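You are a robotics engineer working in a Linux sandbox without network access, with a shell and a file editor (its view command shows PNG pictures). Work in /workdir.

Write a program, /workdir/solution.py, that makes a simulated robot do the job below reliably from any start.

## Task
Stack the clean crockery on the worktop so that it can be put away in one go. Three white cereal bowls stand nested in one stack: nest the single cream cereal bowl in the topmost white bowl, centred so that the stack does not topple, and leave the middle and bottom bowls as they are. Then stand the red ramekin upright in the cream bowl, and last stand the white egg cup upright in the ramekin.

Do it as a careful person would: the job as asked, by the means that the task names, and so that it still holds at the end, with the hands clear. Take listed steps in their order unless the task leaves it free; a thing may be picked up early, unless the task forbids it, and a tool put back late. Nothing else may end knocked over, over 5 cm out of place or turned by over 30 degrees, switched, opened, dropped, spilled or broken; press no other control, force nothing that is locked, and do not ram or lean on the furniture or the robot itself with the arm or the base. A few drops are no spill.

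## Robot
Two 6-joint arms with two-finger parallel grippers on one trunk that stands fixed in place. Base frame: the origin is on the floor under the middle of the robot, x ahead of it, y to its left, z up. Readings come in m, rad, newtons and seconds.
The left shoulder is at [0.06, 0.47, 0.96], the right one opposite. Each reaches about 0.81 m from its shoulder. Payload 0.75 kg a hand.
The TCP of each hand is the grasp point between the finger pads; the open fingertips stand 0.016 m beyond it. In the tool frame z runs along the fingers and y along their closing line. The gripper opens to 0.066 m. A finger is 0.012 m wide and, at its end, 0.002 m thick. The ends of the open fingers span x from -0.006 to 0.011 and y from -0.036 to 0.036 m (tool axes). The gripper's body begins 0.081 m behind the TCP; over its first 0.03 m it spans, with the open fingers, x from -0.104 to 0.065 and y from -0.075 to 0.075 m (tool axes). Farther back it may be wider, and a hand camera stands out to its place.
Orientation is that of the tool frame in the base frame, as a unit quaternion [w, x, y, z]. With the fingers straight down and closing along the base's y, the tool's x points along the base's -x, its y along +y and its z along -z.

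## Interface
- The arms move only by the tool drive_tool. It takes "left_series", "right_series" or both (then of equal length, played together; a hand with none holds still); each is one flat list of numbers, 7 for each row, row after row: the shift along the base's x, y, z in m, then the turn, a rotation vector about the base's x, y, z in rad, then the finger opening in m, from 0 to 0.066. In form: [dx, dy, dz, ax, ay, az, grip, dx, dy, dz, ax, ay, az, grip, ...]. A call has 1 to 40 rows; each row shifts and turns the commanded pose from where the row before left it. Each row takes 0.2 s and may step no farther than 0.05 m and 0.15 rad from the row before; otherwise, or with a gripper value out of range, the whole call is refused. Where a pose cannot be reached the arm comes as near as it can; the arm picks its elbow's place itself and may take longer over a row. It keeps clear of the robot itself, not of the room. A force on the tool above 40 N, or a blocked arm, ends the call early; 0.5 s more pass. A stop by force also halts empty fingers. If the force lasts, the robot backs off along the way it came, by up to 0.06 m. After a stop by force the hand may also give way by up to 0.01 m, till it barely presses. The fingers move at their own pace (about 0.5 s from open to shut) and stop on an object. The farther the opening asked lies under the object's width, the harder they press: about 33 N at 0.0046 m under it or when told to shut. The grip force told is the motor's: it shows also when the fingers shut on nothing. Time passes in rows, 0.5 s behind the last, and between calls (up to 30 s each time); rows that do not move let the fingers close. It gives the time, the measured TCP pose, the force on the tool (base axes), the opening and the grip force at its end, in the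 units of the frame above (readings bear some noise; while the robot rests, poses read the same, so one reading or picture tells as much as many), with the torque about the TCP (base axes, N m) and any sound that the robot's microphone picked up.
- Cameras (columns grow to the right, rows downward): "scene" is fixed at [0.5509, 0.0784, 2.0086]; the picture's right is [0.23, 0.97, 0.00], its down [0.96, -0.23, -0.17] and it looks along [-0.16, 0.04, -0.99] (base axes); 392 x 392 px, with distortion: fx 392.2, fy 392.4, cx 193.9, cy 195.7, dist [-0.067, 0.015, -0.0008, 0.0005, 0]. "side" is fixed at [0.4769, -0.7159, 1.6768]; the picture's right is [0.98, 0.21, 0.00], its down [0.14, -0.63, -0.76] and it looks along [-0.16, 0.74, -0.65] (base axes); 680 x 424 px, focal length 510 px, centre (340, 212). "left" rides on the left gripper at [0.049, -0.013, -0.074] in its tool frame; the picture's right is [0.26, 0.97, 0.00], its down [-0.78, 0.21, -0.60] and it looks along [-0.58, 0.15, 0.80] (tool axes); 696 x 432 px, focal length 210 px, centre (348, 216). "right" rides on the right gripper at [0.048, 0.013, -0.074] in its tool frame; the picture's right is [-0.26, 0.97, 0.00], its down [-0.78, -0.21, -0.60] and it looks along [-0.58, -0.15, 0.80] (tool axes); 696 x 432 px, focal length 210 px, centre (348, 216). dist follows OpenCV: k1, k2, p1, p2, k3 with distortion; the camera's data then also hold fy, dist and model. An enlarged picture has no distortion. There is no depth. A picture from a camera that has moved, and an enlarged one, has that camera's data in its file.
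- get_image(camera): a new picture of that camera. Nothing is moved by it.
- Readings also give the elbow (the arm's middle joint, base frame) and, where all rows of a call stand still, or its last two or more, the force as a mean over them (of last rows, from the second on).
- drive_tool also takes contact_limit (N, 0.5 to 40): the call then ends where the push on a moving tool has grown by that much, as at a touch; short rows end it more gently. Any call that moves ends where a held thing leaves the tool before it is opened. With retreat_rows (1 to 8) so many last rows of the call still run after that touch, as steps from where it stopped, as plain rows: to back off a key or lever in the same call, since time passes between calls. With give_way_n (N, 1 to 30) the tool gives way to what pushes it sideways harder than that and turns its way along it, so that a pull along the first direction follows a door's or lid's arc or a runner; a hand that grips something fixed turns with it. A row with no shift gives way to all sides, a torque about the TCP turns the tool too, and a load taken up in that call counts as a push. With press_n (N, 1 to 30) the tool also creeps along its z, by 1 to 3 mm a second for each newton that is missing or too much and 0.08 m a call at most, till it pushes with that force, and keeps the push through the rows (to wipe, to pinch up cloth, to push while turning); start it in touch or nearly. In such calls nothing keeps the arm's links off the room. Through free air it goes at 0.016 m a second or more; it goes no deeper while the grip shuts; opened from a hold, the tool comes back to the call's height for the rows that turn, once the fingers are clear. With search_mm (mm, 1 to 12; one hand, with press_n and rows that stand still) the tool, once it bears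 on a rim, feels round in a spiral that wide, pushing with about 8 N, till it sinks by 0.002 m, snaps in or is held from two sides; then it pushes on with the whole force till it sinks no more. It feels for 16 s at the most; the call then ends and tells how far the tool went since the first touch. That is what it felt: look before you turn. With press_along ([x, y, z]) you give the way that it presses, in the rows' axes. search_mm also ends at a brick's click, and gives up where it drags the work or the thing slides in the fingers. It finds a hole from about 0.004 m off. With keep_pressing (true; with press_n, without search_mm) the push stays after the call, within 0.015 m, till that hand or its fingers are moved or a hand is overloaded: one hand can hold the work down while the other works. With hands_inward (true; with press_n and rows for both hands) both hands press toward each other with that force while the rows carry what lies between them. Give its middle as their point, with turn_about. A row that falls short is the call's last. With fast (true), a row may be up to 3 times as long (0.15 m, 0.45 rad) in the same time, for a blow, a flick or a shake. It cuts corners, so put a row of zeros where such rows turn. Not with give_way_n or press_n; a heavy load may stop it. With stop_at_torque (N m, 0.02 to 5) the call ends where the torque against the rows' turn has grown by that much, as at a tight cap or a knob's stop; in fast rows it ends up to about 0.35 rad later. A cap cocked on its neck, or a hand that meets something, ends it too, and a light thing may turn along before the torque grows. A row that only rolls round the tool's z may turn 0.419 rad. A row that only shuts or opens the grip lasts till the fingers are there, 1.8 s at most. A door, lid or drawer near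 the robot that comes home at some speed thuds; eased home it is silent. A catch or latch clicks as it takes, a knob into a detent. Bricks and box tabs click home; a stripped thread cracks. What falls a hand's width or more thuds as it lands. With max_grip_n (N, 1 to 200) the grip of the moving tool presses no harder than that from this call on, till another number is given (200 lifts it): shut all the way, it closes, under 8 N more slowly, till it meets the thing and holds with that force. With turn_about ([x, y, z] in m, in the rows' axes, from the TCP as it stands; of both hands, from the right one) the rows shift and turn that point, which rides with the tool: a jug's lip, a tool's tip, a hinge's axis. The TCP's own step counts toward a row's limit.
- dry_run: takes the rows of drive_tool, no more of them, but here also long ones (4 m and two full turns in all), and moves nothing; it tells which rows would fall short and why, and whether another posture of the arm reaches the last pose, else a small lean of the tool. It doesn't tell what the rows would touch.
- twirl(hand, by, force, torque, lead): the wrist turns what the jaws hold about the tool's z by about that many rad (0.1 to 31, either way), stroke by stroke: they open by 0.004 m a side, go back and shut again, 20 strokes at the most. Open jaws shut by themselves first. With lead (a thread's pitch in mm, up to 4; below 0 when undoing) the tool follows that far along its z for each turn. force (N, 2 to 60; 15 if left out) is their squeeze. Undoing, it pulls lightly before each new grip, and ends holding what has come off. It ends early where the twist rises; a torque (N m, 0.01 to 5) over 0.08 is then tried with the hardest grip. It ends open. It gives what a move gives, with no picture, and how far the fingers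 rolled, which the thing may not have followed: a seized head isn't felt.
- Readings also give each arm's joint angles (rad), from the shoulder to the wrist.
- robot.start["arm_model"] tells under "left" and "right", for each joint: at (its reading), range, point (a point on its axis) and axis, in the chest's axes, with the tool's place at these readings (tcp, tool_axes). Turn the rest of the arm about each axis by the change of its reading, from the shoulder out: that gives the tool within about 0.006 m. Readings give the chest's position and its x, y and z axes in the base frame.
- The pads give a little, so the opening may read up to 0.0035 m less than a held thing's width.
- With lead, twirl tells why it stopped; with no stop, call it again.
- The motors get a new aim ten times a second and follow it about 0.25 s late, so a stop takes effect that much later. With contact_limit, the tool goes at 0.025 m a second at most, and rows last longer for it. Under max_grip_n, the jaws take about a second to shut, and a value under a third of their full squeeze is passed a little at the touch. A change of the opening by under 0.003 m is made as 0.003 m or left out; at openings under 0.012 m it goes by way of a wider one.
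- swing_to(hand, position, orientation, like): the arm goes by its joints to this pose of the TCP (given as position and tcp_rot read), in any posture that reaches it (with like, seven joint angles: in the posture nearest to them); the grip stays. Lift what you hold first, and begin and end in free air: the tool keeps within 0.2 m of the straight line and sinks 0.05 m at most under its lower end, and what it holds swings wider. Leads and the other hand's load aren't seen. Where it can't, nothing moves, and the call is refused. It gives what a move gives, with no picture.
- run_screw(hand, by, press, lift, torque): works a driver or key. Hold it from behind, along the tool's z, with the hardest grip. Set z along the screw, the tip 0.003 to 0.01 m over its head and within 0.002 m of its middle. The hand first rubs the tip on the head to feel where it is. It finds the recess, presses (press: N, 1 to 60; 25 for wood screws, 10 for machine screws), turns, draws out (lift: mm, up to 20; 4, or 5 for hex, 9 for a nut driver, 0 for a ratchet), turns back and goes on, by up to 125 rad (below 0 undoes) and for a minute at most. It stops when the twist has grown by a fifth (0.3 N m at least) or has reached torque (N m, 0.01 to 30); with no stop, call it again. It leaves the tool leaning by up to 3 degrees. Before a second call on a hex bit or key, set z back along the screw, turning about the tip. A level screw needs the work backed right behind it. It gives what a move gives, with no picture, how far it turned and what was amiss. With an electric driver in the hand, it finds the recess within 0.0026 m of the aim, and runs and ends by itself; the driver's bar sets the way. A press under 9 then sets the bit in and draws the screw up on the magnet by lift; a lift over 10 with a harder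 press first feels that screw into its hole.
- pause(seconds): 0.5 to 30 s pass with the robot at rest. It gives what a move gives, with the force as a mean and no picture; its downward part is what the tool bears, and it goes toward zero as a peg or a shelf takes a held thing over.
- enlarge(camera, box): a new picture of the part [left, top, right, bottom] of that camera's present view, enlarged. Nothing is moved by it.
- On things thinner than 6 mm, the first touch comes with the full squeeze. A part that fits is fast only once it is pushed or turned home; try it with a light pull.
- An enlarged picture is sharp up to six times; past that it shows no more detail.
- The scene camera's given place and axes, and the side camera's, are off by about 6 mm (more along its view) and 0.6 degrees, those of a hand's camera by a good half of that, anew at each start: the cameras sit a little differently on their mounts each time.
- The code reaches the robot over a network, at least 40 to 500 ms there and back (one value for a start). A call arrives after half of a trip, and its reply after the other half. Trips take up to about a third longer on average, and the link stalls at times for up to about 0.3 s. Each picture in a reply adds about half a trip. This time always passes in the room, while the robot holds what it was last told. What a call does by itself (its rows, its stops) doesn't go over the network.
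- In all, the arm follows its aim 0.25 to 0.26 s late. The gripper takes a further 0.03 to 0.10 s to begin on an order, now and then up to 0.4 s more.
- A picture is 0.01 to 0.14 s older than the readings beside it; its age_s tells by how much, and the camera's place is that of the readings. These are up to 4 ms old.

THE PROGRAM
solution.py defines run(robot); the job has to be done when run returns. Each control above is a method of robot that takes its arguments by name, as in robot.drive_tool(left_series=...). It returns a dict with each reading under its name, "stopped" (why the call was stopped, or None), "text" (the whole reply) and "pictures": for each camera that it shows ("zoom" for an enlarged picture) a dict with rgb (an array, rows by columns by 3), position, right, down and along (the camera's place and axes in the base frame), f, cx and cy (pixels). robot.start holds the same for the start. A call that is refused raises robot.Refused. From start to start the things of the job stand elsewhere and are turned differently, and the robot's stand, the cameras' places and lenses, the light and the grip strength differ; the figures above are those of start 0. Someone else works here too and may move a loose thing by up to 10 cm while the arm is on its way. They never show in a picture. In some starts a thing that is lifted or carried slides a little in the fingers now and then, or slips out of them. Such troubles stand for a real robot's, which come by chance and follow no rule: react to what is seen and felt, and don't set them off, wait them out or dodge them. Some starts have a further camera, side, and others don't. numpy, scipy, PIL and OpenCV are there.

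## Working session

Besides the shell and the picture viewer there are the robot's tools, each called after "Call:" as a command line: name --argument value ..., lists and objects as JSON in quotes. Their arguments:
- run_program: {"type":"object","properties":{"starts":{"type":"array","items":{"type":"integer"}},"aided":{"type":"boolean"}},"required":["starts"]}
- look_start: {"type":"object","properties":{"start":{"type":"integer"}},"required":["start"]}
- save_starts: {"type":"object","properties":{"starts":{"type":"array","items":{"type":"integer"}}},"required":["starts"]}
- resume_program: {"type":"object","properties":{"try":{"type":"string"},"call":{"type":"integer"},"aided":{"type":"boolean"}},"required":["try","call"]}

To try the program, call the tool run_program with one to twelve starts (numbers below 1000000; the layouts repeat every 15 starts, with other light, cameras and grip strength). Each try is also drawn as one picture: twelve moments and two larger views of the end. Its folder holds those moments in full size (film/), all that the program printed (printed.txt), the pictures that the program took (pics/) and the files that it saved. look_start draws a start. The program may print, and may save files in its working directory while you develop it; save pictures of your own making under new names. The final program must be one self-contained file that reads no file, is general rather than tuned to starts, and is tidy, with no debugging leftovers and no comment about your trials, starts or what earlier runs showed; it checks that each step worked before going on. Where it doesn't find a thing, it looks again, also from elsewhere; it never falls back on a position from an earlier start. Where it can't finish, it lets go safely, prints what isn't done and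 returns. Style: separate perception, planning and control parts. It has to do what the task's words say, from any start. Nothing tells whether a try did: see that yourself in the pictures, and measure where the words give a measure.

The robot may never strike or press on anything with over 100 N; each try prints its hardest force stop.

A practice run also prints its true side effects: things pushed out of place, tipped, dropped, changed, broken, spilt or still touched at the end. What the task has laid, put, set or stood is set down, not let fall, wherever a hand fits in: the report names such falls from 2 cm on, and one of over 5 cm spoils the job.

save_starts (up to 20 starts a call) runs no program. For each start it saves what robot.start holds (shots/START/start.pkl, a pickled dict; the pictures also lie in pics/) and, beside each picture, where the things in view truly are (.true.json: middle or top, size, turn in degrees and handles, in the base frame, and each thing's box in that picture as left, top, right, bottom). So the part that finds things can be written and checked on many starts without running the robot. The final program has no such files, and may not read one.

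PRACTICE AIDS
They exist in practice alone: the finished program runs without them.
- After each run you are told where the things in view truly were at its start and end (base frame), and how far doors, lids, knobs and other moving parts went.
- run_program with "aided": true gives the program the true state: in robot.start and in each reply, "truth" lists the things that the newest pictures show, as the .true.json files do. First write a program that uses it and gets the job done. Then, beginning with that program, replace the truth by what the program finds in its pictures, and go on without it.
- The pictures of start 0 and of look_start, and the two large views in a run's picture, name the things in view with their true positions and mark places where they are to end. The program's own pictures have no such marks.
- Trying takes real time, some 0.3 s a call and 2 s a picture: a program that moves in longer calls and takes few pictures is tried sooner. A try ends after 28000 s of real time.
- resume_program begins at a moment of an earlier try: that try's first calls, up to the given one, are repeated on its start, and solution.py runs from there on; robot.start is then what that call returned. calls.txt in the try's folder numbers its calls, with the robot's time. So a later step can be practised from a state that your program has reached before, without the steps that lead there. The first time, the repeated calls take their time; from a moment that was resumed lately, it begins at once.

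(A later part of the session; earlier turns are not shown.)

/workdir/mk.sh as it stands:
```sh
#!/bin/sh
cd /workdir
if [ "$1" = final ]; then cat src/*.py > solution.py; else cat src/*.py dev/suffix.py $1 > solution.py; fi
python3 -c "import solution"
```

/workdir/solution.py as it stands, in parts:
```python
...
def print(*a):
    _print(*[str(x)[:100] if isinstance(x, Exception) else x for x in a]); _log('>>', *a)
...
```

Call:
run_program --starts '[1420,1421,1422,1424,1425,1426,1427,1429,1431,1433]' --aided true

```text
start 1420: the program ran to its end; ended at 268 s after 125 calls; force stops 0; side effects: none; picture: runs/033_start1420/film.png
truly, at the start (base frame, m): cereal bowl middle [0.432, 0.129, 0.944], turned -49.0 degrees; cereal bowl top [0.394, -0.13, 0.967], turned -90.0 degrees; ramekin middle [0.383, -0.344, 0.933], turned 125.0 degrees; bowl top [0.432, 0.129, 0.918], turned -49.0 degrees; egg cup middle [0.557, -0.39, 0.941], turned -103.0 degrees; ramekin top [0.383, -0.344, 0.918], turned 125.0 degrees; cereal bowl middle [0.394, -0.13, 0.993], turned -90.0 degrees; cereal bowl middle [0.394, -0.13, 0.969], turned -90.0 degrees; cereal bowl middle [0.394, -0.13, 0.944], turned -90.0 degrees; right hotplate lid middle [0.617, 0.525, 0.904], turned to -0.0 degrees (shut 0.0, open 88.0)
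truly, at the end (base frame, m): cereal bowl middle [0.392, -0.129, 1.018], turned -129.0 degrees; cereal bowl top [0.394, -0.13, 0.967], turned -90.0 degrees; ramekin middle [0.392, -0.13, 1.022], turned 146.0 degrees; bowl top [0.392, -0.129, 0.992], turned -129.0 degrees; egg cup middle [0.393, -0.13, 1.038], turned -58.0 degrees; ramekin top [0.392, -0.131, 1.007], turned 146.0 degrees; right hotplate lid middle [0.617, 0.525, 0.904], turned to -0.0 degrees (shut 0.0, open 88.0)
truly, parts that move: right hotplate lid turns from 0 (shut) to 88 (open) degrees: -0 at the start, -0 to -0 on the way, -0 at the end; right unit top drawer slides from 0 (shut) to 420 (open) mm: 0 at the start, 0 to 0 on the way, 0 at the end; salt mill head turns from 0 (shut) to 360 (open) degrees: 0 at the start, 0 to 0 on the way, 0 at the end
t24 PICK cream bowl left cost 5.8 depth 18 skew -30
t96 PICK ramekin right cost 1.2 depth 26 skew -0
DROP ramekin at 60 height 169
Setback: dropped for the test
t170 PICK egg cup right cost 0.7 depth 22 skew 15
DROP egg cup at 130 height 158
Setback: dropped for the test
  seen far [ 464.6 -241.   941. ] tilt 0 TRUE [ 465. -239.  941.] tilt 0
t217 PICK egg cup right cost 3.5 depth 20 skew -30
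Done: all is stacked.
end t268 calls 126 pictures 48 cpu 40

start 1421: the program ran to its end; ended at 686 s after 246 calls; force stops 0; side effects: none; picture: runs/033_start1421/film.png
truly, at the start (base frame, m): cereal bowl middle [0.594, 0.227, 0.944], turned -173.0 degrees; cereal bowl top [0.529, -0.03, 0.967], turned -90.0 degrees; ramekin middle [0.427, -0.175, 0.933], turned -169.0 degrees; bowl top [0.594, 0.227, 0.918], turned -173.0 degrees; egg cup middle [0.559, -0.254, 0.941], turned -90.0 degrees; ramekin top [0.427, -0.175, 0.918], turned -169.0 degrees; right hotplate lid middle [0.617, 0.625, 0.904], turned to -0.0 degrees (shut 0.0, open 88.0)
truly, at the end (base frame, m): cereal bowl middle [0.529, -0.018, 1.018], turned 155.0 degrees; ramekin middle [0.529, -0.015, 1.022], turned -46.0 degrees; egg cup middle [0.523, -0.025, 1.038], turned 73.0 degrees; ramekin top [0.528, -0.013, 1.008], turned -46.0 degrees; right hotplate lid middle [0.617, 0.625, 0.904], turned to -0.0 degrees (shut 0.0, open 88.0)
truly, parts that move: right hotplate lid turns from 0 (shut) to 88 (open) degrees: -0 at the start, -0 to -0 on the way, -0 at the end; right unit top drawer slides from 0 (shut) to 420 (open) mm: 0 at the start, 0 to 0 on the way, 0 at the end; salt mill head turns from 0 (shut) to 360 (open) degrees: 0 at the start, 0 to 0 on the way, 0 at the end; pepper mill head turns from 0 (shut) to 360 (open) degrees: -0 at the start, -0 to -0 on the way, -0 at the end
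t22 PICK cream bowl left cost 5.6 depth 18 skew -30
t93 PICK ramekin right cost 9.5 depth 18 skew 30
Setback: the ramekin is not where it was
t121 PICK ramekin right cost 9.8 depth 18 skew 30
DROP ramekin at 103 height 179
Setback: dropped for the test
  seen close [ 461.6 -114.8  953.8] tilt 86 TRUE [ 463. -108.  954.] tilt 87
t209 PICK ramekin right cost 7.3 depth 22 skew 40 RELAY
t219 slid [2.2 1.  0.6] [-4.1 -5.   2.2] depth 20.1
  seen far [ 438.1 -139.   933. ] tilt 0 TRUE [ 432. -132.  933.] tilt 0
t261 PICK ramekin right cost 11.5 depth 18 skew 30
t332 PICK egg cup right cost 4.3 depth 18 skew -45
DROP egg cup at 45 height 184
Setback: dropped for the test
Setback: the egg cup can't be found
Setback: the egg cup can't be found
Setback: the egg cup can't be found
Not done: the egg cup is not on the pile.
end t686 calls 247 pictures 99 cpu 212

start 1422: the program ran to its end; ended at 871 s after 272 calls; force stops 1, the hardest at 44 N; side effects: ramekin tipped; ramekin was dropped, not set down; picture: runs/033_start1422/film.png
truly, at the start (base frame, m): cereal bowl middle [0.41, 0.232, 0.944], turned 54.0 degrees; cereal bowl top [0.39, -0.015, 0.967], turned -90.0 degrees; ramekin middle [0.326, -0.232, 0.933], turned 171.0 degrees; bowl top [0.41, 0.232, 0.918], turned 54.0 degrees; egg cup middle [0.549, -0.18, 0.941], turned 103.0 degrees; ramekin top [0.326, -0.232, 0.918], turned 171.0 degrees; right hotplate lid middle [0.567, 0.725, 0.904], turned to -0.0 degrees (shut 0.0, open 88.0)
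truly, at the end (base frame, m): cereal bowl middle [0.391, -0.014, 1.018], turned 22.0 degrees; cereal bowl top [0.39, -0.015, 0.967], turned -90.0 degrees; ramekin middle [0.488, -0.172, 0.933], turned -104.0 degrees; bowl top [0.391, -0.014, 0.992], turned 22.0 degrees; egg cup middle [0.553, -0.18, 0.941], turned 102.0 degrees; ramekin top [0.488, -0.172, 0.948], turned -104.0 degrees; right hotplate lid middle [0.567, 0.725, 0.904], turned to -0.0 degrees (shut 0.0, open 88.0)
truly, parts that move: right hotplate lid turns from 0 (shut) to 88 (open) degrees: -0 at the start, -0 to -0 on the way, -0 at the end; right unit top drawer slides from 0 (shut) to 420 (open) mm: 0 at the start, 0 to 0 on the way, 0 at the end; salt mill head turns from 0 (shut) to 360 (open) degrees: 0 at the start, 0 to 0 on the way, 0 at the end
t17 PICK cream bowl left cost 1.7 depth 18 skew -0
t82 PICK ramekin right cost 4.5 depth 26 skew 10
DROP ramekin at 73 height 199
Setback: dropped for the test
  seen far [ 481.  -158.7  933. ] tilt 0 TRUE [ 484. -175.  933.] tilt 180
t142 PICK ramekin right cost 4.9 depth 22 skew -10
Setback: right arm: stopped in row 7 (right hand): the force on the tool passed its limit at 44 N (the readin
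  seen far [ 484.6 -156.2  933. ] tilt 0 TRUE [ 488. -172.  933.] tilt 180
Setback: the ramekin is not where it was
  seen close [ 483.6 -161.2  933. ] tilt 0 TRUE [ 488. -172.  933.] tilt 180
Setback: the ramekin is not where it was
  seen close [ 482.9 -161.   933. ] tilt 0 TRUE [ 488. -172.  933.] tilt 180
Setback: the ramekin is not where it was
  seen close [ 482.7 -160.8  933. ] tilt 0 TRUE [ 488. -172.  933.] tilt 180
Setback: the ramekin is not where it was
  seen close [ 482.6 -160.8  933. ] tilt 0 TRUE [ 488. -172.  933.] tilt 180
Setback: the ramekin is not where it was
  seen close [ 482.6 -160.8  933. ] tilt 0 TRUE [ 488. -172.  933.] tilt 180
Setback: the ramekin is not where it was
  seen close [ 482.5 -160.8  933. ] tilt 0 TRUE [ 488. -172.  933.] tilt 180
Setback: the ramekin is not where it was
  seen close [ 482.5 -160.8  933. ] tilt 0 TRUE [ 488. -172.  933.] tilt 180
Setback: the ramekin is not where it was
  seen close [ 482.3 -160.8  933. ] tilt 0 TRUE [ 488. -172.  933.] tilt 180
Setback: the ramekin is not where it was
  seen close [ 482.5 -160.8  933. ] tilt 0 TRUE [ 488. -172.  933.] tilt 180
Setback: the ramekin is not where it was
  seen close [ 482.2 -160.7  933. ] tilt 0 TRUE [ 488. -172.  933.] tilt 180
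t855 PICK ramekin right cost 5.5 depth 18 skew 20
Setback: the ramekin is not where it was
Not done: the ramekin is not on the pile; the egg cup is not on the pile.
end t871 calls 273 pictures 99 cpu 304

start 1424: the program ran to its end; ended at 350 s after 148 calls; force stops 0; side effects: egg cup was dropped, not set down; ramekin was dropped, not set down; picture: runs/033_start1424/film.png
truly, at the start (base frame, m): cereal bowl middle [0.512, 0.136, 0.944], turned 16.0 degrees; cereal bowl top [0.355, -0.13, 0.967], turned -90.0 degrees; ramekin middle [0.394, -0.265, 0.933], turned -94.0 degrees; bowl top [0.512, 0.136, 0.918], turned 16.0 degrees; egg cup middle [0.573, -0.26, 0.941], turned 152.0 degrees; ramekin top [0.394, -0.265, 0.918], turned -94.0 degrees; right hotplate lid middle [0.567, 0.525, 0.904], turned to -0.0 degrees (shut 0.0, open 88.0); cereal bowl middle [0.355, -0.13, 0.993], turned -90.0 degrees; cereal bowl middle [0.355, -0.13, 0.969], turned -90.0 degrees; cereal bowl middle [0.355, -0.13, 0.944], turned -90.0 degrees
truly, at the end (base frame, m): cereal bowl middle [0.353, -0.127, 1.018], turned -14.0 degrees; cereal bowl top [0.355, -0.13, 0.967], turned -90.0 degrees; ramekin middle [0.353, -0.128, 1.022], turned -159.0 degrees; bowl top [0.353, -0.127, 0.992], turned -14.0 degrees; egg cup middle [0.354, -0.126, 1.038], turned 129.0 degrees; ramekin top [0.353, -0.128, 1.007], turned -159.0 degrees; right hotplate lid middle [0.567, 0.525, 0.904], turned to -0.0 degrees (shut 0.0, open 88.0)
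truly, parts that move: right hotplate lid turns from 0 (shut) to 88 (open) degrees: -0 at the start, -0 to -0 on the way, -0 at the end; right unit top drawer slides from 0 (shut) to 420 (open) mm: 0 at the start, 0 to 0 on the way, 0 at the end; right unit middle drawer slides from 0 (shut) to 420 (open) mm: 0 at the start, 0 to 0 on the way, 0 at the end; salt mill head turns from 0 (shut) to 360 (open) degrees: 0 at the start, 0 to 0 on the way, 0 at the end
t24 PICK cream bowl left cost 4.2 depth 18 skew -30
t104 PICK ramekin right cost 2.5 depth 22 skew -10
DROP ramekin at 114 height 177
Setback: dropped for the test
  seen far [ 415.8 -269.   933. ] tilt 0 TRUE [ 418. -258.  933.] tilt 0
t163 PICK ramekin right cost 3.0 depth 22 skew -10
t236 PICK egg cup right cost 1.0 depth 22 skew 15
DROP egg cup at 106 height 182
Setback: dropped for the test
  seen far [ 435.1 -191.   941. ] tilt 0 TRUE [ 437. -192.  941.] tilt 0
t297 PICK egg cup right cost 3.8 depth 22 skew 10
Done: all is stacked.
end t350 calls 149 pictures 61 cpu 51

start 1425: the program ran to its end; ended at 777 s after 292 calls; force stops 0; side effects: none; picture: runs/033_start1425/film.png
truly, at the start (base frame, m): cereal bowl middle [0.433, 0.213, 0.944], turned -107.0 degrees; cereal bowl top [0.39, 0.02, 0.967], turned -90.0 degrees; ramekin middle [0.35, -0.132, 0.933], turned -156.0 degrees; bowl top [0.433, 0.213, 0.918], turned -107.0 degrees; egg cup middle [0.585, -0.216, 0.941], turned 155.0 degrees; ramekin top [0.35, -0.132, 0.918], turned -156.0 degrees; right hotplate lid middle [0.567, 0.575, 0.904], turned to -0.0 degrees (shut 0.0, open 88.0)
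truly, at the end (base frame, m): cereal bowl middle [0.391, 0.022, 1.018], turned -127.0 degrees; cereal bowl top [0.39, 0.02, 0.967], turned -90.0 degrees; ramekin middle [0.391, 0.022, 1.022], turned -159.0 degrees; bowl top [0.391, 0.022, 0.992], turned -127.0 degrees; egg cup middle [0.437, -0.033, 1.083], turned -173.0 degrees; ramekin top [0.391, 0.022, 1.007], turned -159.0 degrees; right hotplate lid middle [0.567, 0.575, 0.904], turned to -0.0 degrees (shut 0.0, open 88.0)
truly, parts that move: right hotplate lid turns from 0 (shut) to 88 (open) degrees: -0 at the start, -0 to -0 on the way, -0 at the end; salt mill head turns from 0 (shut) to 360 (open) degrees: 0 at the start, 0 to 0 on the way, 0 at the end; right unit middle drawer slides from 0 (shut) to 420 (open) mm: 0 at the start, 0 to 0 on the way, 0 at the end; pepper mill head turns from 0 (shut) to 360 (open) degrees: -0 at the start, -0 to -0 on the way, -0 at the end
t18 PICK cream bowl left cost 1.6 depth 18 skew -0
t80 PICK ramekin right cost 6.3 depth 18 skew 20
DROP ramekin at 111 height 198
Setback: dropped for the test
  seen close [489.2 -28.1 953.8] tilt 86 TRUE [498. -33. 954.] tilt 87
t178 PICK ramekin right cost 13.5 depth 23 skew 0 RELAY
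Setback: the ramekin doesn't stand where it was put
  seen close [ 421.6 -163.8  953.8] tilt 86 TRUE [ 424. -170.  954.] tilt 87
t291 PICK ramekin right cost 7.3 depth 22 skew 40 RELAY
t303 slid [ 1.6 -0.1  1.1] [-4.5 -4.1  3.2] depth 20.6
  seen far [ 403.9 -113.2  933. ] tilt 0 TRUE [ 414. -116.  933.] tilt 0
t347 PICK ramekin right cost 7.1 depth 18 skew 20
t401 PICK egg cup right cost 2.2 depth 19 skew -40
DROP egg cup at 69 height 189
Setback: dropped for the test
Setback: the egg cup can't be found
Setback: the egg cup can't be found
Setback: the egg cup can't be found
Not done: the egg cup is not on the pile.
end t777 calls 293 pictures 113 cpu 217

start 1426: the program ran to its end; ended at 414 s after 181 calls; force stops 0; side effects: none; picture: runs/033_start1426/film.png
truly, at the start (base frame, m): cereal bowl middle [0.456, 0.029, 0.944], turned -73.0 degrees; cereal bowl top [0.39, -0.164, 0.967], turned -90.0 degrees; ramekin middle [0.335, -0.385, 0.933], turned 156.0 degrees; bowl top [0.456, 0.029, 0.918], turned -73.0 degrees; egg cup middle [0.528, -0.273, 0.941], turned -173.0 degrees; ramekin top [0.335, -0.385, 0.918], turned 156.0 degrees; cereal bowl middle [0.39, -0.164, 0.993], turned -90.0 degrees; cereal bowl middle [0.39, -0.164, 0.969], turned -90.0 degrees; cereal bowl middle [0.39, -0.164, 0.944], turned -90.0 degrees; right hotplate lid middle [0.567, 0.525, 0.904], turned to -0.0 degrees (shut 0.0, open 88.0)
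truly, at the end (base frame, m): cereal bowl middle [0.39, -0.162, 1.018], turned -54.0 degrees; cereal bowl top [0.39, -0.163, 0.967], turned -90.0 degrees; ramekin middle [0.39, -0.162, 1.022], turned -130.0 degrees; bowl top [0.39, -0.162, 0.992], turned -54.0 degrees; egg cup middle [0.388, -0.163, 1.038], turned 132.0 degrees; ramekin top [0.39, -0.162, 1.007], turned -130.0 degrees; right hotplate lid middle [0.567, 0.525, 0.904], turned to -0.0 degrees (shut 0.0, open 88.0); cereal bowl middle [0.39, -0.163, 0.993], turned -90.0 degrees; cereal bowl middle [0.39, -0.162, 0.969], turned -90.0 degrees
truly, parts that move: right hotplate lid turns from 0 (shut) to 88 (open) degrees: -0 at the start, -0 to -0 on the way, -0 at the end; right unit top drawer slides from 0 (shut) to 420 (open) mm: 0 at the start, 0 to 0 on the way, 0 at the end; salt mill head turns from 0 (shut) to 360 (open) degrees: 0 at the start, 0 to 0 on the way, 0 at the end; right unit middle drawer slides from 0 (shut) to 420 (open) mm: 0 at the start, 0 to 0 on the way, 0 at the end
t20 PICK cream bowl right cost 3.8 depth 18 skew 10
t86 PICK ramekin right cost 1.3 depth 22 skew -0
DROP ramekin at 75 height 172
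Setback: dropped for the test
  seen close [ 397.1 -261.7  957.2] tilt 69 TRUE [ 401. -271.  955.] tilt 71
t197 PICK ramekin right cost 6.1 depth 26 skew 20 RELAY
  seen far [337.8   9.6 933. ] tilt 0 TRUE [348.  -2. 933.] tilt 0
t256 PICK ramekin right cost 2.6 depth 22 skew -0
t320 PICK egg cup right cost 1.9 depth 19 skew -40
DROP egg cup at 109 height 178
Setback: dropped for the test
  seen far [ 462.  -229.3  941. ] tilt 0 TRUE [ 468. -241.  941.] tilt 0
t365 PICK egg cup right cost 3.9 depth 22 skew 10
Done: all is stacked.
end t414 calls 182 pictures 74 cpu 70

start 1427: the program ran to its end; ended at 547 s after 259 calls; force stops 0; side effects: ramekin was dropped, not set down; egg cup was dropped, not set down; picture: runs/033_start1427/film.png
truly, at the start (base frame, m): cereal bowl middle [0.469, 0.066, 0.944], turned -102.0 degrees; cereal bowl top [0.44, -0.19, 0.967], turned -90.0 degrees; ramekin middle [0.478, -0.34, 0.933], turned 101.0 degrees; bowl top [0.469, 0.066, 0.918], turned -102.0 degrees; egg cup middle [0.622, -0.258, 0.941], turned 96.0 degrees; ramekin top [0.478, -0.34, 0.918], turned 101.0 degrees; cereal bowl middle [0.44, -0.19, 0.993], turned -90.0 degrees; cereal bowl middle [0.44, -0.19, 0.969], turned -90.0 degrees; cereal bowl middle [0.44, -0.19, 0.944], turned -90.0 degrees; right hotplate lid middle [0.617, 0.575, 0.904], turned to -0.0 degrees (shut 0.0, open 88.0)
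truly, at the end (base frame, m): cereal bowl middle [0.44, -0.19, 1.018], turned -115.0 degrees; ramekin middle [0.439, -0.191, 1.022], turned -81.0 degrees; bowl top [0.44, -0.19, 0.992], turned -115.0 degrees; egg cup middle [0.439, -0.19, 1.038], turned 136.0 degrees; ramekin top [0.439, -0.191, 1.007], turned -81.0 degrees; cereal bowl middle [0.44, -0.19, 0.993], turned -90.0 degrees; right hotplate lid middle [0.617, 0.575, 0.904], turned to -0.0 degrees (shut 0.0, open 88.0); cereal bowl middle [0.44, -0.189, 0.969], turned -90.0 degrees; cereal bowl middle [0.44, -0.189, 0.944], turned -90.0 degrees
truly, parts that move: right hotplate lid turns from 0 (shut) to 88 (open) degrees: -0 at the start, -0 to -0 on the way, -0 at the end; right unit top drawer slides from 0 (shut) to 420 (open) mm: 0 at the start, 0 to 0 on the way, 0 at the end; salt mill head turns from 0 (shut) to 360 (open) degrees: 0 at the start, 0 to 0 on the way, 0 at the end; right unit middle drawer slides from 0 (shut) to 420 (open) mm: 0 at the start, 0 to 0 on the way, 0 at the end
t25 PICK cream bowl right cost 4.2 depth 18 skew -30
Setback: the cream bowl is not where it was
t52 PICK cream bowl right cost 1.9 depth 18 skew -10
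t111 PICK ramekin right cost 2.5 depth 22 skew -0
t138 slid [0. 0. 4.] [-1.  -0.1  0. ] depth 18.1
DROP ramekin at 116 height 167
Setback: dropped for the test
  seen far [ 430.4 -319.2  933. ] tilt 0 TRUE [ 443. -311.  933.] tilt 0
t169 PICK ramekin right cost 4.0 depth 22 skew 0
t182 slid [0.2 0.3 4.8] [-2.9 -0.3  0.2] depth 15.8
Setback: the ramekin has slid down the fingers
t193 slid [-0.   0.1  4.5] [-0.4 -0.3 -0. ] depth 10.7
  seen far [ 429.2 -320.   933. ] tilt 0 TRUE [ 443. -312.  933.] tilt 0
t221 PICK ramekin right cost 4.8 depth 22 skew 0
t280 PICK egg cup right cost 1.9 depth 19 skew -40
DROP egg cup at 86 height 188
Setback: dropped for the test
  seen close [ 635.1 -283.2  932.9] tilt 86 TRUE [ 649. -284.  933.] tilt 86
t351 PICK egg cup right cost 3.4 depth 16 skew 0 RELAY
  seen far [410.6   0.  941. ] tilt 0 TRUE [436.   5. 933.] tilt 86
Setback: the egg cup is not where it was
  seen close [428.8   1.4 932.9] tilt 86 TRUE [436.   5. 933.] tilt 86
t450 PICK egg cup left cost 2.0 depth 19 skew -40 RELAY
  seen far [425.9  35.9 941. ] tilt 0 TRUE [440.  39. 941.] tilt 0
t498 PICK egg cup right cost 2.7 depth 19 skew -40
Done: all is stacked.
end t547 calls 260 pictures 102 cpu 79

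start 1429: the program ran to its end; ended at 848 s after 186 calls; force stops 0; side effects: none; picture: runs/033_start1429/film.png
truly, at the start (base frame, m): cereal bowl middle [0.38, 0.169, 0.944], turned -85.0 degrees; cereal bowl top [0.349, -0.08, 0.967], turned -90.0 degrees; ramekin middle [0.319, -0.333, 0.933], turned 136.0 degrees; bowl top [0.38, 0.169, 0.918], turned -85.0 degrees; egg cup middle [0.517, -0.269, 0.941], turned 171.0 degrees; ramekin top [0.319, -0.333, 0.918], turned 136.0 degrees; cereal bowl middle [0.349, -0.08, 0.993], turned -90.0 degrees; cereal bowl middle [0.349, -0.08, 0.969], turned -90.0 degrees; cereal bowl middle [0.349, -0.08, 0.944], turned -90.0 degrees; right hotplate lid middle [0.567, 0.575, 0.904], turned to -0.0 degrees (shut 0.0, open 88.0)
truly, at the end (base frame, m): cereal bowl middle [0.349, -0.078, 1.018], turned -164.0 degrees; cereal bowl top [0.349, -0.08, 0.967], turned -90.0 degrees; ramekin middle [0.384, -0.132, 1.075], turned -141.0 degrees; bowl top [0.349, -0.078, 0.992], turned -164.0 degrees; egg cup middle [0.517, -0.269, 0.941], turned 171.0 degrees; ramekin top [0.384, -0.132, 1.06], turned -141.0 degrees; right hotplate lid middle [0.567, 0.575, 0.904], turned to -0.0 degrees (shut 0.0, open 88.0)
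truly, parts that move: right hotplate lid turns from 0 (shut) to 88 (open) degrees: -0 at the start, -0 to -0 on the way, -0 at the end; salt mill head turns from 0 (shut) to 360 (open) degrees: 0 at the start, 0 to 0 on the way, 0 at the end; pepper mill head turns from 0 (shut) to 360 (open) degrees: -0 at the start, -0 to -0 on the way, -0 at the end
t18 PICK cream bowl left cost 2.4 depth 18 skew -10
t74 PICK ramekin right cost 1.0 depth 26 skew 0
DROP ramekin at 59 height 175
Setback: dropped for the test
Setback: the ramekin can't be found
Setback: the ramekin can't be found
Setback: the ramekin can't be found
Setback: the ramekin can't be found
Not done: the ramekin is not on the pile; the egg cup is not on the pile.
end t848 calls 187 pictures 77 cpu 507

start 1431: the program ran to its end; ended at 501 s after 245 calls; force stops 1, the hardest at 40 N; side effects: none; picture: runs/033_start1431/film.png
truly, at the start (base frame, m): cereal bowl middle [0.498, -0.007, 0.944], turned 139.0 degrees; cereal bowl top [0.44, -0.212, 0.967], turned -90.0 degrees; ramekin middle [0.379, -0.402, 0.933], turned 175.0 degrees; bowl top [0.498, -0.007, 0.918], turned 139.0 degrees; egg cup middle [0.487, -0.392, 0.941], turned -129.0 degrees; ramekin top [0.379, -0.402, 0.918], turned 175.0 degrees; cereal bowl middle [0.44, -0.212, 0.993], turned -90.0 degrees; cereal bowl middle [0.44, -0.212, 0.969], turned -90.0 degrees; cereal bowl middle [0.44, -0.212, 0.944], turned -90.0 degrees; right hotplate lid middle [0.617, 0.575, 0.904], turned to -0.0 degrees (shut 0.0, open 88.0)
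truly, at the end (base frame, m): cereal bowl middle [0.442, -0.204, 1.018], turned 142.0 degrees; ramekin middle [0.442, -0.204, 1.022], turned -166.0 degrees; bowl top [0.442, -0.204, 0.992], turned 142.0 degrees; egg cup middle [0.443, -0.204, 1.038], turned -175.0 degrees; ramekin top [0.442, -0.204, 1.007], turned -166.0 degrees; cereal bowl middle [0.442, -0.207, 0.993], turned -90.0 degrees; cereal bowl middle [0.442, -0.209, 0.969], turned -90.0 degrees; right hotplate lid middle [0.617, 0.575, 0.904], turned to -0.0 degrees (shut 0.0, open 88.0); cereal bowl middle [0.44, -0.212, 0.944], turned -90.0 degrees
truly, parts that move: right hotplate lid turns from 0 (shut) to 88 (open) degrees: -0 at the start, -0 to -0 on the way, -0 at the end; right unit top drawer slides from 0 (shut) to 420 (open) mm: 0 at the start, 0 to 0 on the way, 0 at the end; right unit middle drawer slides from 0 (shut) to 420 (open) mm: 0 at the start, 0 to 0 on the way, 0 at the end; salt mill head turns from 0 (shut) to 360 (open) degrees: 0 at the start, 0 to 0 on the way, 0 at the end; pepper mill head turns from 0 (shut) to 360 (open) degrees: -0 at the start, -0 to -0 on the way, -0 at the end
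t19 PICK cream bowl right cost 2.4 depth 18 skew -10
Setback: the cream bowl is not where it was
t46 PICK cream bowl right cost 5.5 depth 18 skew -10
Setback: right arm: stopped in row 10 (right hand): the force on the tool passed its limit at 40 N (the readi
t91 PICK cream bowl right cost 3.8 depth 18 skew 10
t122 slid [1.4 0.1 7.6] [-7.9 -0.5  1.5] depth 7.9
t162 PICK ramekin right cost 1.7 depth 22 skew -0
DROP ramekin at 103 height 175
Setback: dropped for the test
  seen close [ 398.3 -327.3  953.8] tilt 86 TRUE [ 408. -316.  954.] tilt 87
t260 PICK ramekin right cost 7.0 depth 22 skew 40 RELAY
t272 slid [ 0.7  0.1 -0.4] [-5.3 -8.4  3.7] depth 23.2
t293 slid [-1.1 -0.3 -0.3] [ 2.8 -8.  -1.8] depth 23.7
  seen far [391.6 -31.2 933. ] tilt 0 TRUE [396. -20. 933.] tilt 0
t324 PICK ramekin right cost 2.5 depth 22 skew 0
t392 PICK egg cup right cost 0.6 depth 22 skew 15
DROP egg cup at 108 height 188
Setback: dropped for the test
  seen far [ 498.4 -296.6  941. ] tilt 0 TRUE [ 502. -301.  941.] tilt 0
t451 PICK egg cup right cost 3.9 depth 22 skew 10
Done: all is stacked.
end t501 calls 246 pictures 88 cpu 87

start 1433: the program ran to its end; ended at 351 s after 172 calls; force stops 0; side effects: none; picture: runs/033_start1433/film.png
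truly, at the start (base frame, m): cereal bowl middle [0.523, 0.262, 0.944], turned 25.0 degrees; cereal bowl top [0.35, 0.07, 0.967], turned -90.0 degrees; ramekin middle [0.323, -0.197, 0.933], turned -52.0 degrees; bowl top [0.523, 0.262, 0.918], turned 25.0 degrees; egg cup middle [0.442, -0.067, 0.941], turned -172.0 degrees; ramekin top [0.323, -0.197, 0.918], turned -52.0 degrees; cereal bowl middle [0.35, 0.07, 0.993], turned -90.0 degrees; cereal bowl middle [0.35, 0.07, 0.969], turned -90.0 degrees; right hotplate lid middle [0.567, 0.725, 0.904], turned to -0.0 degrees (shut 0.0, open 88.0)
truly, at the end (base frame, m): cereal bowl middle [0.351, 0.074, 1.018], turned -12.0 degrees; cereal bowl top [0.35, 0.07, 0.967], turned -90.0 degrees; ramekin middle [0.351, 0.073, 1.022], turned -66.0 degrees; bowl top [0.351, 0.074, 0.992], turned -12.0 degrees; egg cup middle [0.356, 0.079, 1.038], turned -109.0 degrees; ramekin top [0.351, 0.072, 1.007], turned -66.0 degrees; right hotplate lid middle [0.567, 0.725, 0.904], turned to -0.0 degrees (shut 0.0, open 88.0)
truly, parts that move: right hotplate lid turns from 0 (shut) to 88 (open) degrees: -0 at the start, -0 to -0 on the way, -0 at the end; right unit top drawer slides from 0 (shut) to 420 (open) mm: 0 at the start, 0 to 0 on the way, 0 at the end; salt mill head turns from 0 (shut) to 360 (open) degrees: 0 at the start, 0 to 0 on the way, 0 at the end; right unit middle drawer slides from 0 (shut) to 420 (open) mm: 0 at the start, 0 to 0 on the way, 0 at the end
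t16 PICK cream bowl left cost 1.4 depth 18 skew -0
Setback: the cream bowl is not where it was
t36 PICK cream bowl left cost 1.7 depth 18 skew 0
t98 PICK ramekin right cost 8.0 depth 18 skew 30
DROP ramekin at 50 height 177
Setback: dropped for the test
t164 PICK egg cup right cost 3.3 depth 19 skew 40
DROP egg cup at 68 height 191
Setback: dropped for the test
  seen close [449.6 -51.8 932.9] tilt 86 TRUE [456. -62. 933.] tilt 86
t247 PICK egg cup right cost 6.8 depth 18 skew -45 RELAY
  seen far [ 341.4 -111.8  941. ] tilt 0 TRUE [ 341. -118.  941.] tilt 0
t300 PICK egg cup right cost 3.5 depth 19 skew -40
Done: all is stacked.
end t350 calls 173 pictures 68 cpu 71
```

```bash
cd /workdir; sed -n 1,62p runs/033_start1431/dev.txt | cut -c1-235
```

```text
   #1 t4 l rows 7 want [-14.   70.4  11.3] miss [ 0.1  0.3 -0.3]  [ 286.6  540.4 1169.1] gap 65.9 f 0 F [10.  2. 10.]  
   #2 t6 r rows 11 want [   9.4 -226.6  -47. ] miss [ 0.5 -1.   1.3]  [ 287.  -541.1 1170.7] gap 65.9 f 0 F [11. -2. 12.]  
P1 survey missing [] {'white': [428.0, -223.0, 0], 'cream': [488.0, -16.0, 0], 'ramek': [365.0, -413.0, 0], 'egg c': [476.0, -405.0, 0]} ['TRUE [498.  -7. 944.] tilt 0', 'TRUE [ 379. -402.  933.] tilt 0', 'TRUE [ 487. -392.  941.] tilt
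   #4 t19 r rows 28 want [ 134.2  476.  -113. ] miss [-6.1  0.8  3.6]  [ 415.1  -64.3 1061.3] gap 34.0 f 0 F [12. 17. 11.]  
P2 locate True cream 0.98/130 fits 3 offset [ -6.2 -10.4  -3.5] change [ -6.2 -10.4  -3.5] twist [-2.1  0.6 -0.6] 
>> t19 PICK cream bowl right cost 2.4 depth 18 skew -10
   #6 t22 r rows 7 want [ 21.8  -1.9 -45. ] miss [ 0.8 -0.7 -8.2]  [ 437.8  -66.3 1008. ] gap 34.0 f 0 F [17. 22.  7.]  
   #7 t24 r rows 4 want [-0.8  0.7  8.2] miss [ 0.5 -0.8 -3.6]  [ 437.5  -66.4 1012.6] gap 34.0 f 0 F [ 9.  9. -1.]  
   #8 t25 r rows 3 want [-0.5  0.8  3.6] miss [ 0.  -1.1 -1.7]  [ 437.   -66.7 1014.5] gap 34.0 f 0 F [ 4.  5. -6.]  
P3 locate False cream 0.09/163 fits 5 offset [ -6.2 -10.4  -3.5] change [0. 0. 0.] twist [-2.1  0.6 -0.6] TRUE [552. -14. 944.] tilt 0
>> Setback: the cream bowl is not where it was
   #10 t26 r rows 1 d [ 0.6 -1.8 -5.3] [0. 0. 0.] g34 -> [ 436.9  -66.  1013.3] gap 34.0 f 0 F [18. 22.  7.]  
   #11 t29 r rows 10 want [-6.6 -7.8 38.7] miss [-0.6 -0.  -1.7]  [ 429.7  -73.8 1050.3] gap 34.0 f 0 F [ -1.  -0. -10.]  
   #12 t36 r rows 29 want [-143.2 -466.3  119.1] miss [-1.3 -3.4  2.7]  [ 285.2 -543.5 1172.1] gap 34.0 f 0 F [6. 0. 2.]  
P4 survey missing [] {'cream': [543.0, -24.0, 0], 'ramek': [367.0, -413.0, 0], 'egg c': [476.0, -404.0, 0]} ['TRUE [552. -14. 944.] tilt 0', 'TRUE [ 379. -402.  933.] tilt 0', 'TRUE [ 487. -392.  941.] tilt 0']
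   #14 t46 r rows 28 want [ 196.7  480.7 -110.9] miss [-3.3  1.   4.7]  [ 478.6  -61.8 1065.9] gap 34.0 f 0 F [-6. -7. -2.]  
P5 locate True cream 0.98/136 fits 1 offset [ -7.2 -11.   -4.8] change [-0.9 -0.6 -1.3] twist [-2.   0.6 -0.6] 
>> t46 PICK cream bowl right cost 5.5 depth 18 skew -10
   #16 t48 r rows 7 want [  4.2  -1.2 -48.6] miss [-2.9 -0.6 -5.2]  [ 480.   -62.8 1012.3] gap 34.0 f 0 F [-14. -14.  -5.]  
   #17 t50 r rows 3 want [2.9 0.6 5.2] miss [-0.7  0.8 -0.3]  [ 482.2  -61.4 1017.2] gap 34.0 f 0 F [-20. -20.  -8.]  
P6 locate True cream 0.98/159 fits 1 offset [ -7.  -11.   -4.1] change [ 0.1 -0.   0.7] twist [-2.2  0.5 -0.6] 
   #19 t53 r rows 10 want [  8.2   5.2 -39.3] miss [ 0.  -0.6 -0.6]  [490.5 -56.3 977.5] gap 34.0 f 0 F [-23. -24.  -9.]  
P7 locate True cream 0.97/192 fits 1 offset [ -7.2 -10.8  -3.3] change [-0.2  0.2  0.8] twist [-2.3  0.5 -0.6] 
   #21 t55 r rows 3 d [0. 0. 0.] [0. 0. 0.] g0 -> [491.3 -55.9 978. ] gap 4.4 f 25 F [-12. -12.  -1.]  
P8 grip True cream 0.96/134 fits 1 centre [542.5 -24.7 943.9] tilt 0.2 slid [-0.   1.7 -0.1] [-0.2 -0.  -0.1] depth 17.1 TRUE [551. -15. 944.] tilt 0
   #23 t58 r rows 10 d [-2.9 -3.9 55.9] [ 3.3 -3.4  0.4] g0 -> [ 488.9  -57.9 1000.1] gap 4.1 f 25 F [11. 11.  5.] stopped in row 10 (right hand): the force on the tool passed its limit at 40 N (the readings are from after the stop); t
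>> Setback: right arm: stopped in row 10 (right hand): the force on the tool passed its limit at 40 N (the readings are from after the stop); the commanded pose is now the measured one
P9 grip True cream 0.97/131 fits 6 centre [537.9 -26.  962. ] tilt 3.3 slid [-0.4  0.5 -0.1] [-4.3  0.1 -1.3] depth 17.0 TRUE [547. -16. 962.] tilt 3
   #25 t63 r rows 6 want [-40.4   3.    7.9] miss [3.3 0.8 0.5]  [ 451.7  -53.3 1008.4] gap 4.1 f 25 F [22. 24.  4.]  
P10 grip True cream 0.96/131 fits 1 centre [503.7 -21.8 974.4] tilt 1.0 slid [-0.1  0.   0.1] [-0.6  0.  -0.2] depth 16.9 TRUE [513. -11. 975.] tilt 1
   #27 t65 r rows 7 want [ -3.5  -1.6 -18.4] miss [-0.9 -1.1  0. ]  [447.4 -55.4 990. ] gap 4.4 f 25 F [20. 25.  2.]  
P11 grip True cream 0.96/134 fits 1 centre [498.9 -23.5 956.4] tilt 0.3 slid [-0.  0. -0.] [-0.1  0.  -0.1] depth 16.9 TRUE [509. -13. 956.] tilt 0
   #29 t68 r rows 7 want [  1.1   0.3 -16.2] miss [-0.6 -0.8  3.6]  [447.8 -55.1 977.6] gap 4.4 f 25 F [ 8. 12.  6.]  
   #30 t69 r rows 3 d [0. 0. 0.] [0. 0. 0.] g14 -> [448.6 -54.8 977.6] gap 14.4 f 0 F [ 0. -0. -2.]  
   #31 t72 r rows 10 want [-10.9  -9.3  37.4] miss [ 2.5 -0.3  3.7]  [ 440.2  -64.4 1018.7] gap 14.4 f 0 F [ -1.  -1. -10.]  
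P12 locate True cream 0.99/135 fits 1 offset [ -6.4 -11.5  -3.8] change [ 0.8 -0.6 -0.4] twist [-2.2  0.6 -0.6] 
   #33 t78 r rows 29 want [-153.5 -476.2  150.4] miss [3.4 2.2 9.4]  [ 289.9 -537.9 1178.8] gap 14.4 f 0 F [ 8. -1.  4.]  
   #34 t80 r rows 4 want [-3.4 -2.2 -9.4] miss [-0.7  0.4  0.3]  [ 285.8 -539.7 1169.7] gap 14.4 f 0 F [10. -0. 11.]  
P13 survey missing [] {'cream': [499.0, -21.0, 0], 'ramek': [366.0, -413.0, 0], 'egg c': [476.0, -404.0, 0]} ['TRUE [509. -11. 944.] tilt 0', 'TRUE [ 379. -402.  933.] tilt 0', 'TRUE [ 487. -392.  941.] tilt 0']
   #36 t89 r rows 24 want [ 137.3  517.6 -106.9] miss [12.3 -9.2 16.1]  [ 435.4  -31.3 1078.9] gap 34.4 f 0 F [2. 2. 5.]  
   #37 t91 r rows 8 want [-12.3   9.2 -16.1] miss [ 0.4 -1.8 -2.4]  [ 423.5  -23.9 1060.4] gap 34.4 f 0 F [ 1. -0.  4.]  
P14 locate True cream 0.99/153 fits 1 offset [ -7.7 -10.9  -6.4] change [-1.3  0.6 -2.7] twist [-2.2  0.8 -0.6] 
>> t91 PICK cream bowl right cost 3.8 depth 18 skew 10
   #39 t93 r rows 6 want [  0.9   0.7 -40.1] miss [-1.9 -1.8 -9.1]  [ 422.5  -24.4 1011.3] gap 34.4 f 0 F [19. 24.  7.]  
   #40 t95 r rows 4 want [1.9 1.8 9.1] miss [0.5 0.8 1.1]  [ 424.9  -21.8 1021.5] gap 34.4 f 0 F [ -4.  -5. -10.]  
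P15 locate True cream 0.98/159 fits 1 offset [ -7.6 -10.6  -5.8] change [0.1 0.3 0.7] twist [-2.3  0.9 -0.6] 
   #42 t98 r rows 10 want [  9.1  -0.4 -40.5] miss [-2.6 -3.5  1.9]  [431.7 -24.7 983. ] gap 34.4 f 0 F [7. 9. 7.]  
   #43 t99 r rows 3 want [ 2.6  3.5 -1.9] miss [-0.8 -1.4  2.8]  [433.5 -22.6 983.9] gap 34.4 f 0 F [-16. -18.  -5.]  
   #44 t100 r rows 3 want [ 0.8  1.4 -2.8] miss [0.8 1.  0.3]  [435.1 -20.2 981.4] gap 34.4 f 0 F [-16. -18.  -6.]  
P16 locate True cream 0.96/172 fits 1 offset [ -7.9 -10.1  -4.8] change [-0.4  0.5  1. ] twist [-2.1  1.1 -0.6] 
   #46 t102 r rows 3 want [-0.9 -2.1 -1.7] miss [ 0.4  0.7 -4.6]  [435.  -21.  975.5] gap 34.4 f 0 F [18. 21.  4.]  
   #47 t104 r rows 3 want [-0.4 -0.7  4.6] miss [ 0.3 -0.6 -3.6]  [434.9 -22.3 976.5] gap 34.4 f 0 F [17. 18.  2.]  
   #48 t105 r rows 3 want [-0.3  0.6  3.6] miss [-0.4 -1.2 -3.2]  [434.2 -22.9 976.9] gap 34.4 f 0 F [ 4.  3. -7.]  
   #49 t106 r rows 3 want [0.4 1.2 3.2] miss [0.6 0.4 1.1]  [435.2 -21.3 981.2] gap 34.4 f 0 F [ 2. -0. -6.]  
P17 locate True cream 0.97/201 fits 1 offset [-7.9 -9.8 -4.8] change [ 0.   0.3 -0. ] twist [-2.1  1.1 -0.6] 
   #51 t108 r rows 3 d [0. 0. 0.] [0. 0. 0.] g0 -> [436.1 -19.4 985.9] gap 3.0 f 25 F [10. 13. -0.]  
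P18 grip True cream 0.96/134 fits 6 centre [499.5 -21.3 944.9] tilt 1.6 slid [1.1 1.2 1.4] [-1.6  0.   1.5] depth 14.8 TRUE [509. -12. 945.] tilt 1
   #53 t114 r rows 10 want [ 1.  -0.3 40. ] miss [-2.  -0.4 -0.7]  [ 435.5  -19.9 1025.2] gap 3.0 f 25 F [-21. -24. -15.]  
P19 grip True cream 0.91/121 fits 1 centre [497.3 -22.2 981.1] tilt 4.1 slid [ 0.1  0.2 -0.1] [ 2.3  0.  -0.2] depth 14.8 TRUE [508. -13. 981.] tilt 4
   #55 t116 r rows 7 want [ -2.4 -43.7  -2.2] miss [-0.3 -0.5 -9.1]  [ 432.9  -63.7 1013.9] gap 3.0 f 25 F [19. 22.  3.]  
   #56 t118 r rows 4 want [0.3 0.5 9.1] miss [ 0.9 -0.3 -0.8]  [ 434.1  -63.5 1022.2] gap 3.0 f 26 F [10. 10. -4.]  
P20 grip True cream 0.92/130 fits 1 centre [495.7 -51.9 983.1] tilt 0.5 slid [-0.  0. -0.] [-0.2  0.   0. ] depth 14.8 TRUE [506. -42. 982.] tilt 0
```

```bash
cd /workdir && ./mk.sh final && wc -l solution.py && awk 'length>120' solution.py | head && grep -n -i -E "debug|truth|open\(|imwrite|pickle|start [0-9]|trial|earlier run" solution.py | head -20; python3 -c "import ast;ast.parse(open('solution.py').read());print('ok')"; diff solution.py dev/final_029.py
```

```text
1836 solution.py
ok
811,812c811
<     gap = room_between(name, pose.outward(SHAPES[name].skin()), known).min() + SHAPES[name].radius
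<     return gap > -0.02 and among > 0.6 * alone
---
>     return room_between(name, middle_of(name, pose), known) > -0.02 and among > 0.6 * alone
825c824
<     found, area = {}, WORK_AREA if focus is None else square_about(focus, 0.18)
---
>     found = {}
827c826
<         poses = likely_poses(view, name, [Pose(WORKTOP * UP)], area)
---
>         poses = likely_poses(view, name, [Pose(WORKTOP * UP)], WORK_AREA if focus is None else square_about(focus, 0.3))
830c829
<             poses += likely_poses(view, name, stances, area)
---
>             poses += likely_poses(view, name, stances, square_about(focus, 0.18))
```

```bash
cd /workdir && cp solution.py dev/final_034.py && ls | head -50
```

```text
dev
mk.sh
pics
runs
shots
solution.py
src
start0
tools_list.py
```

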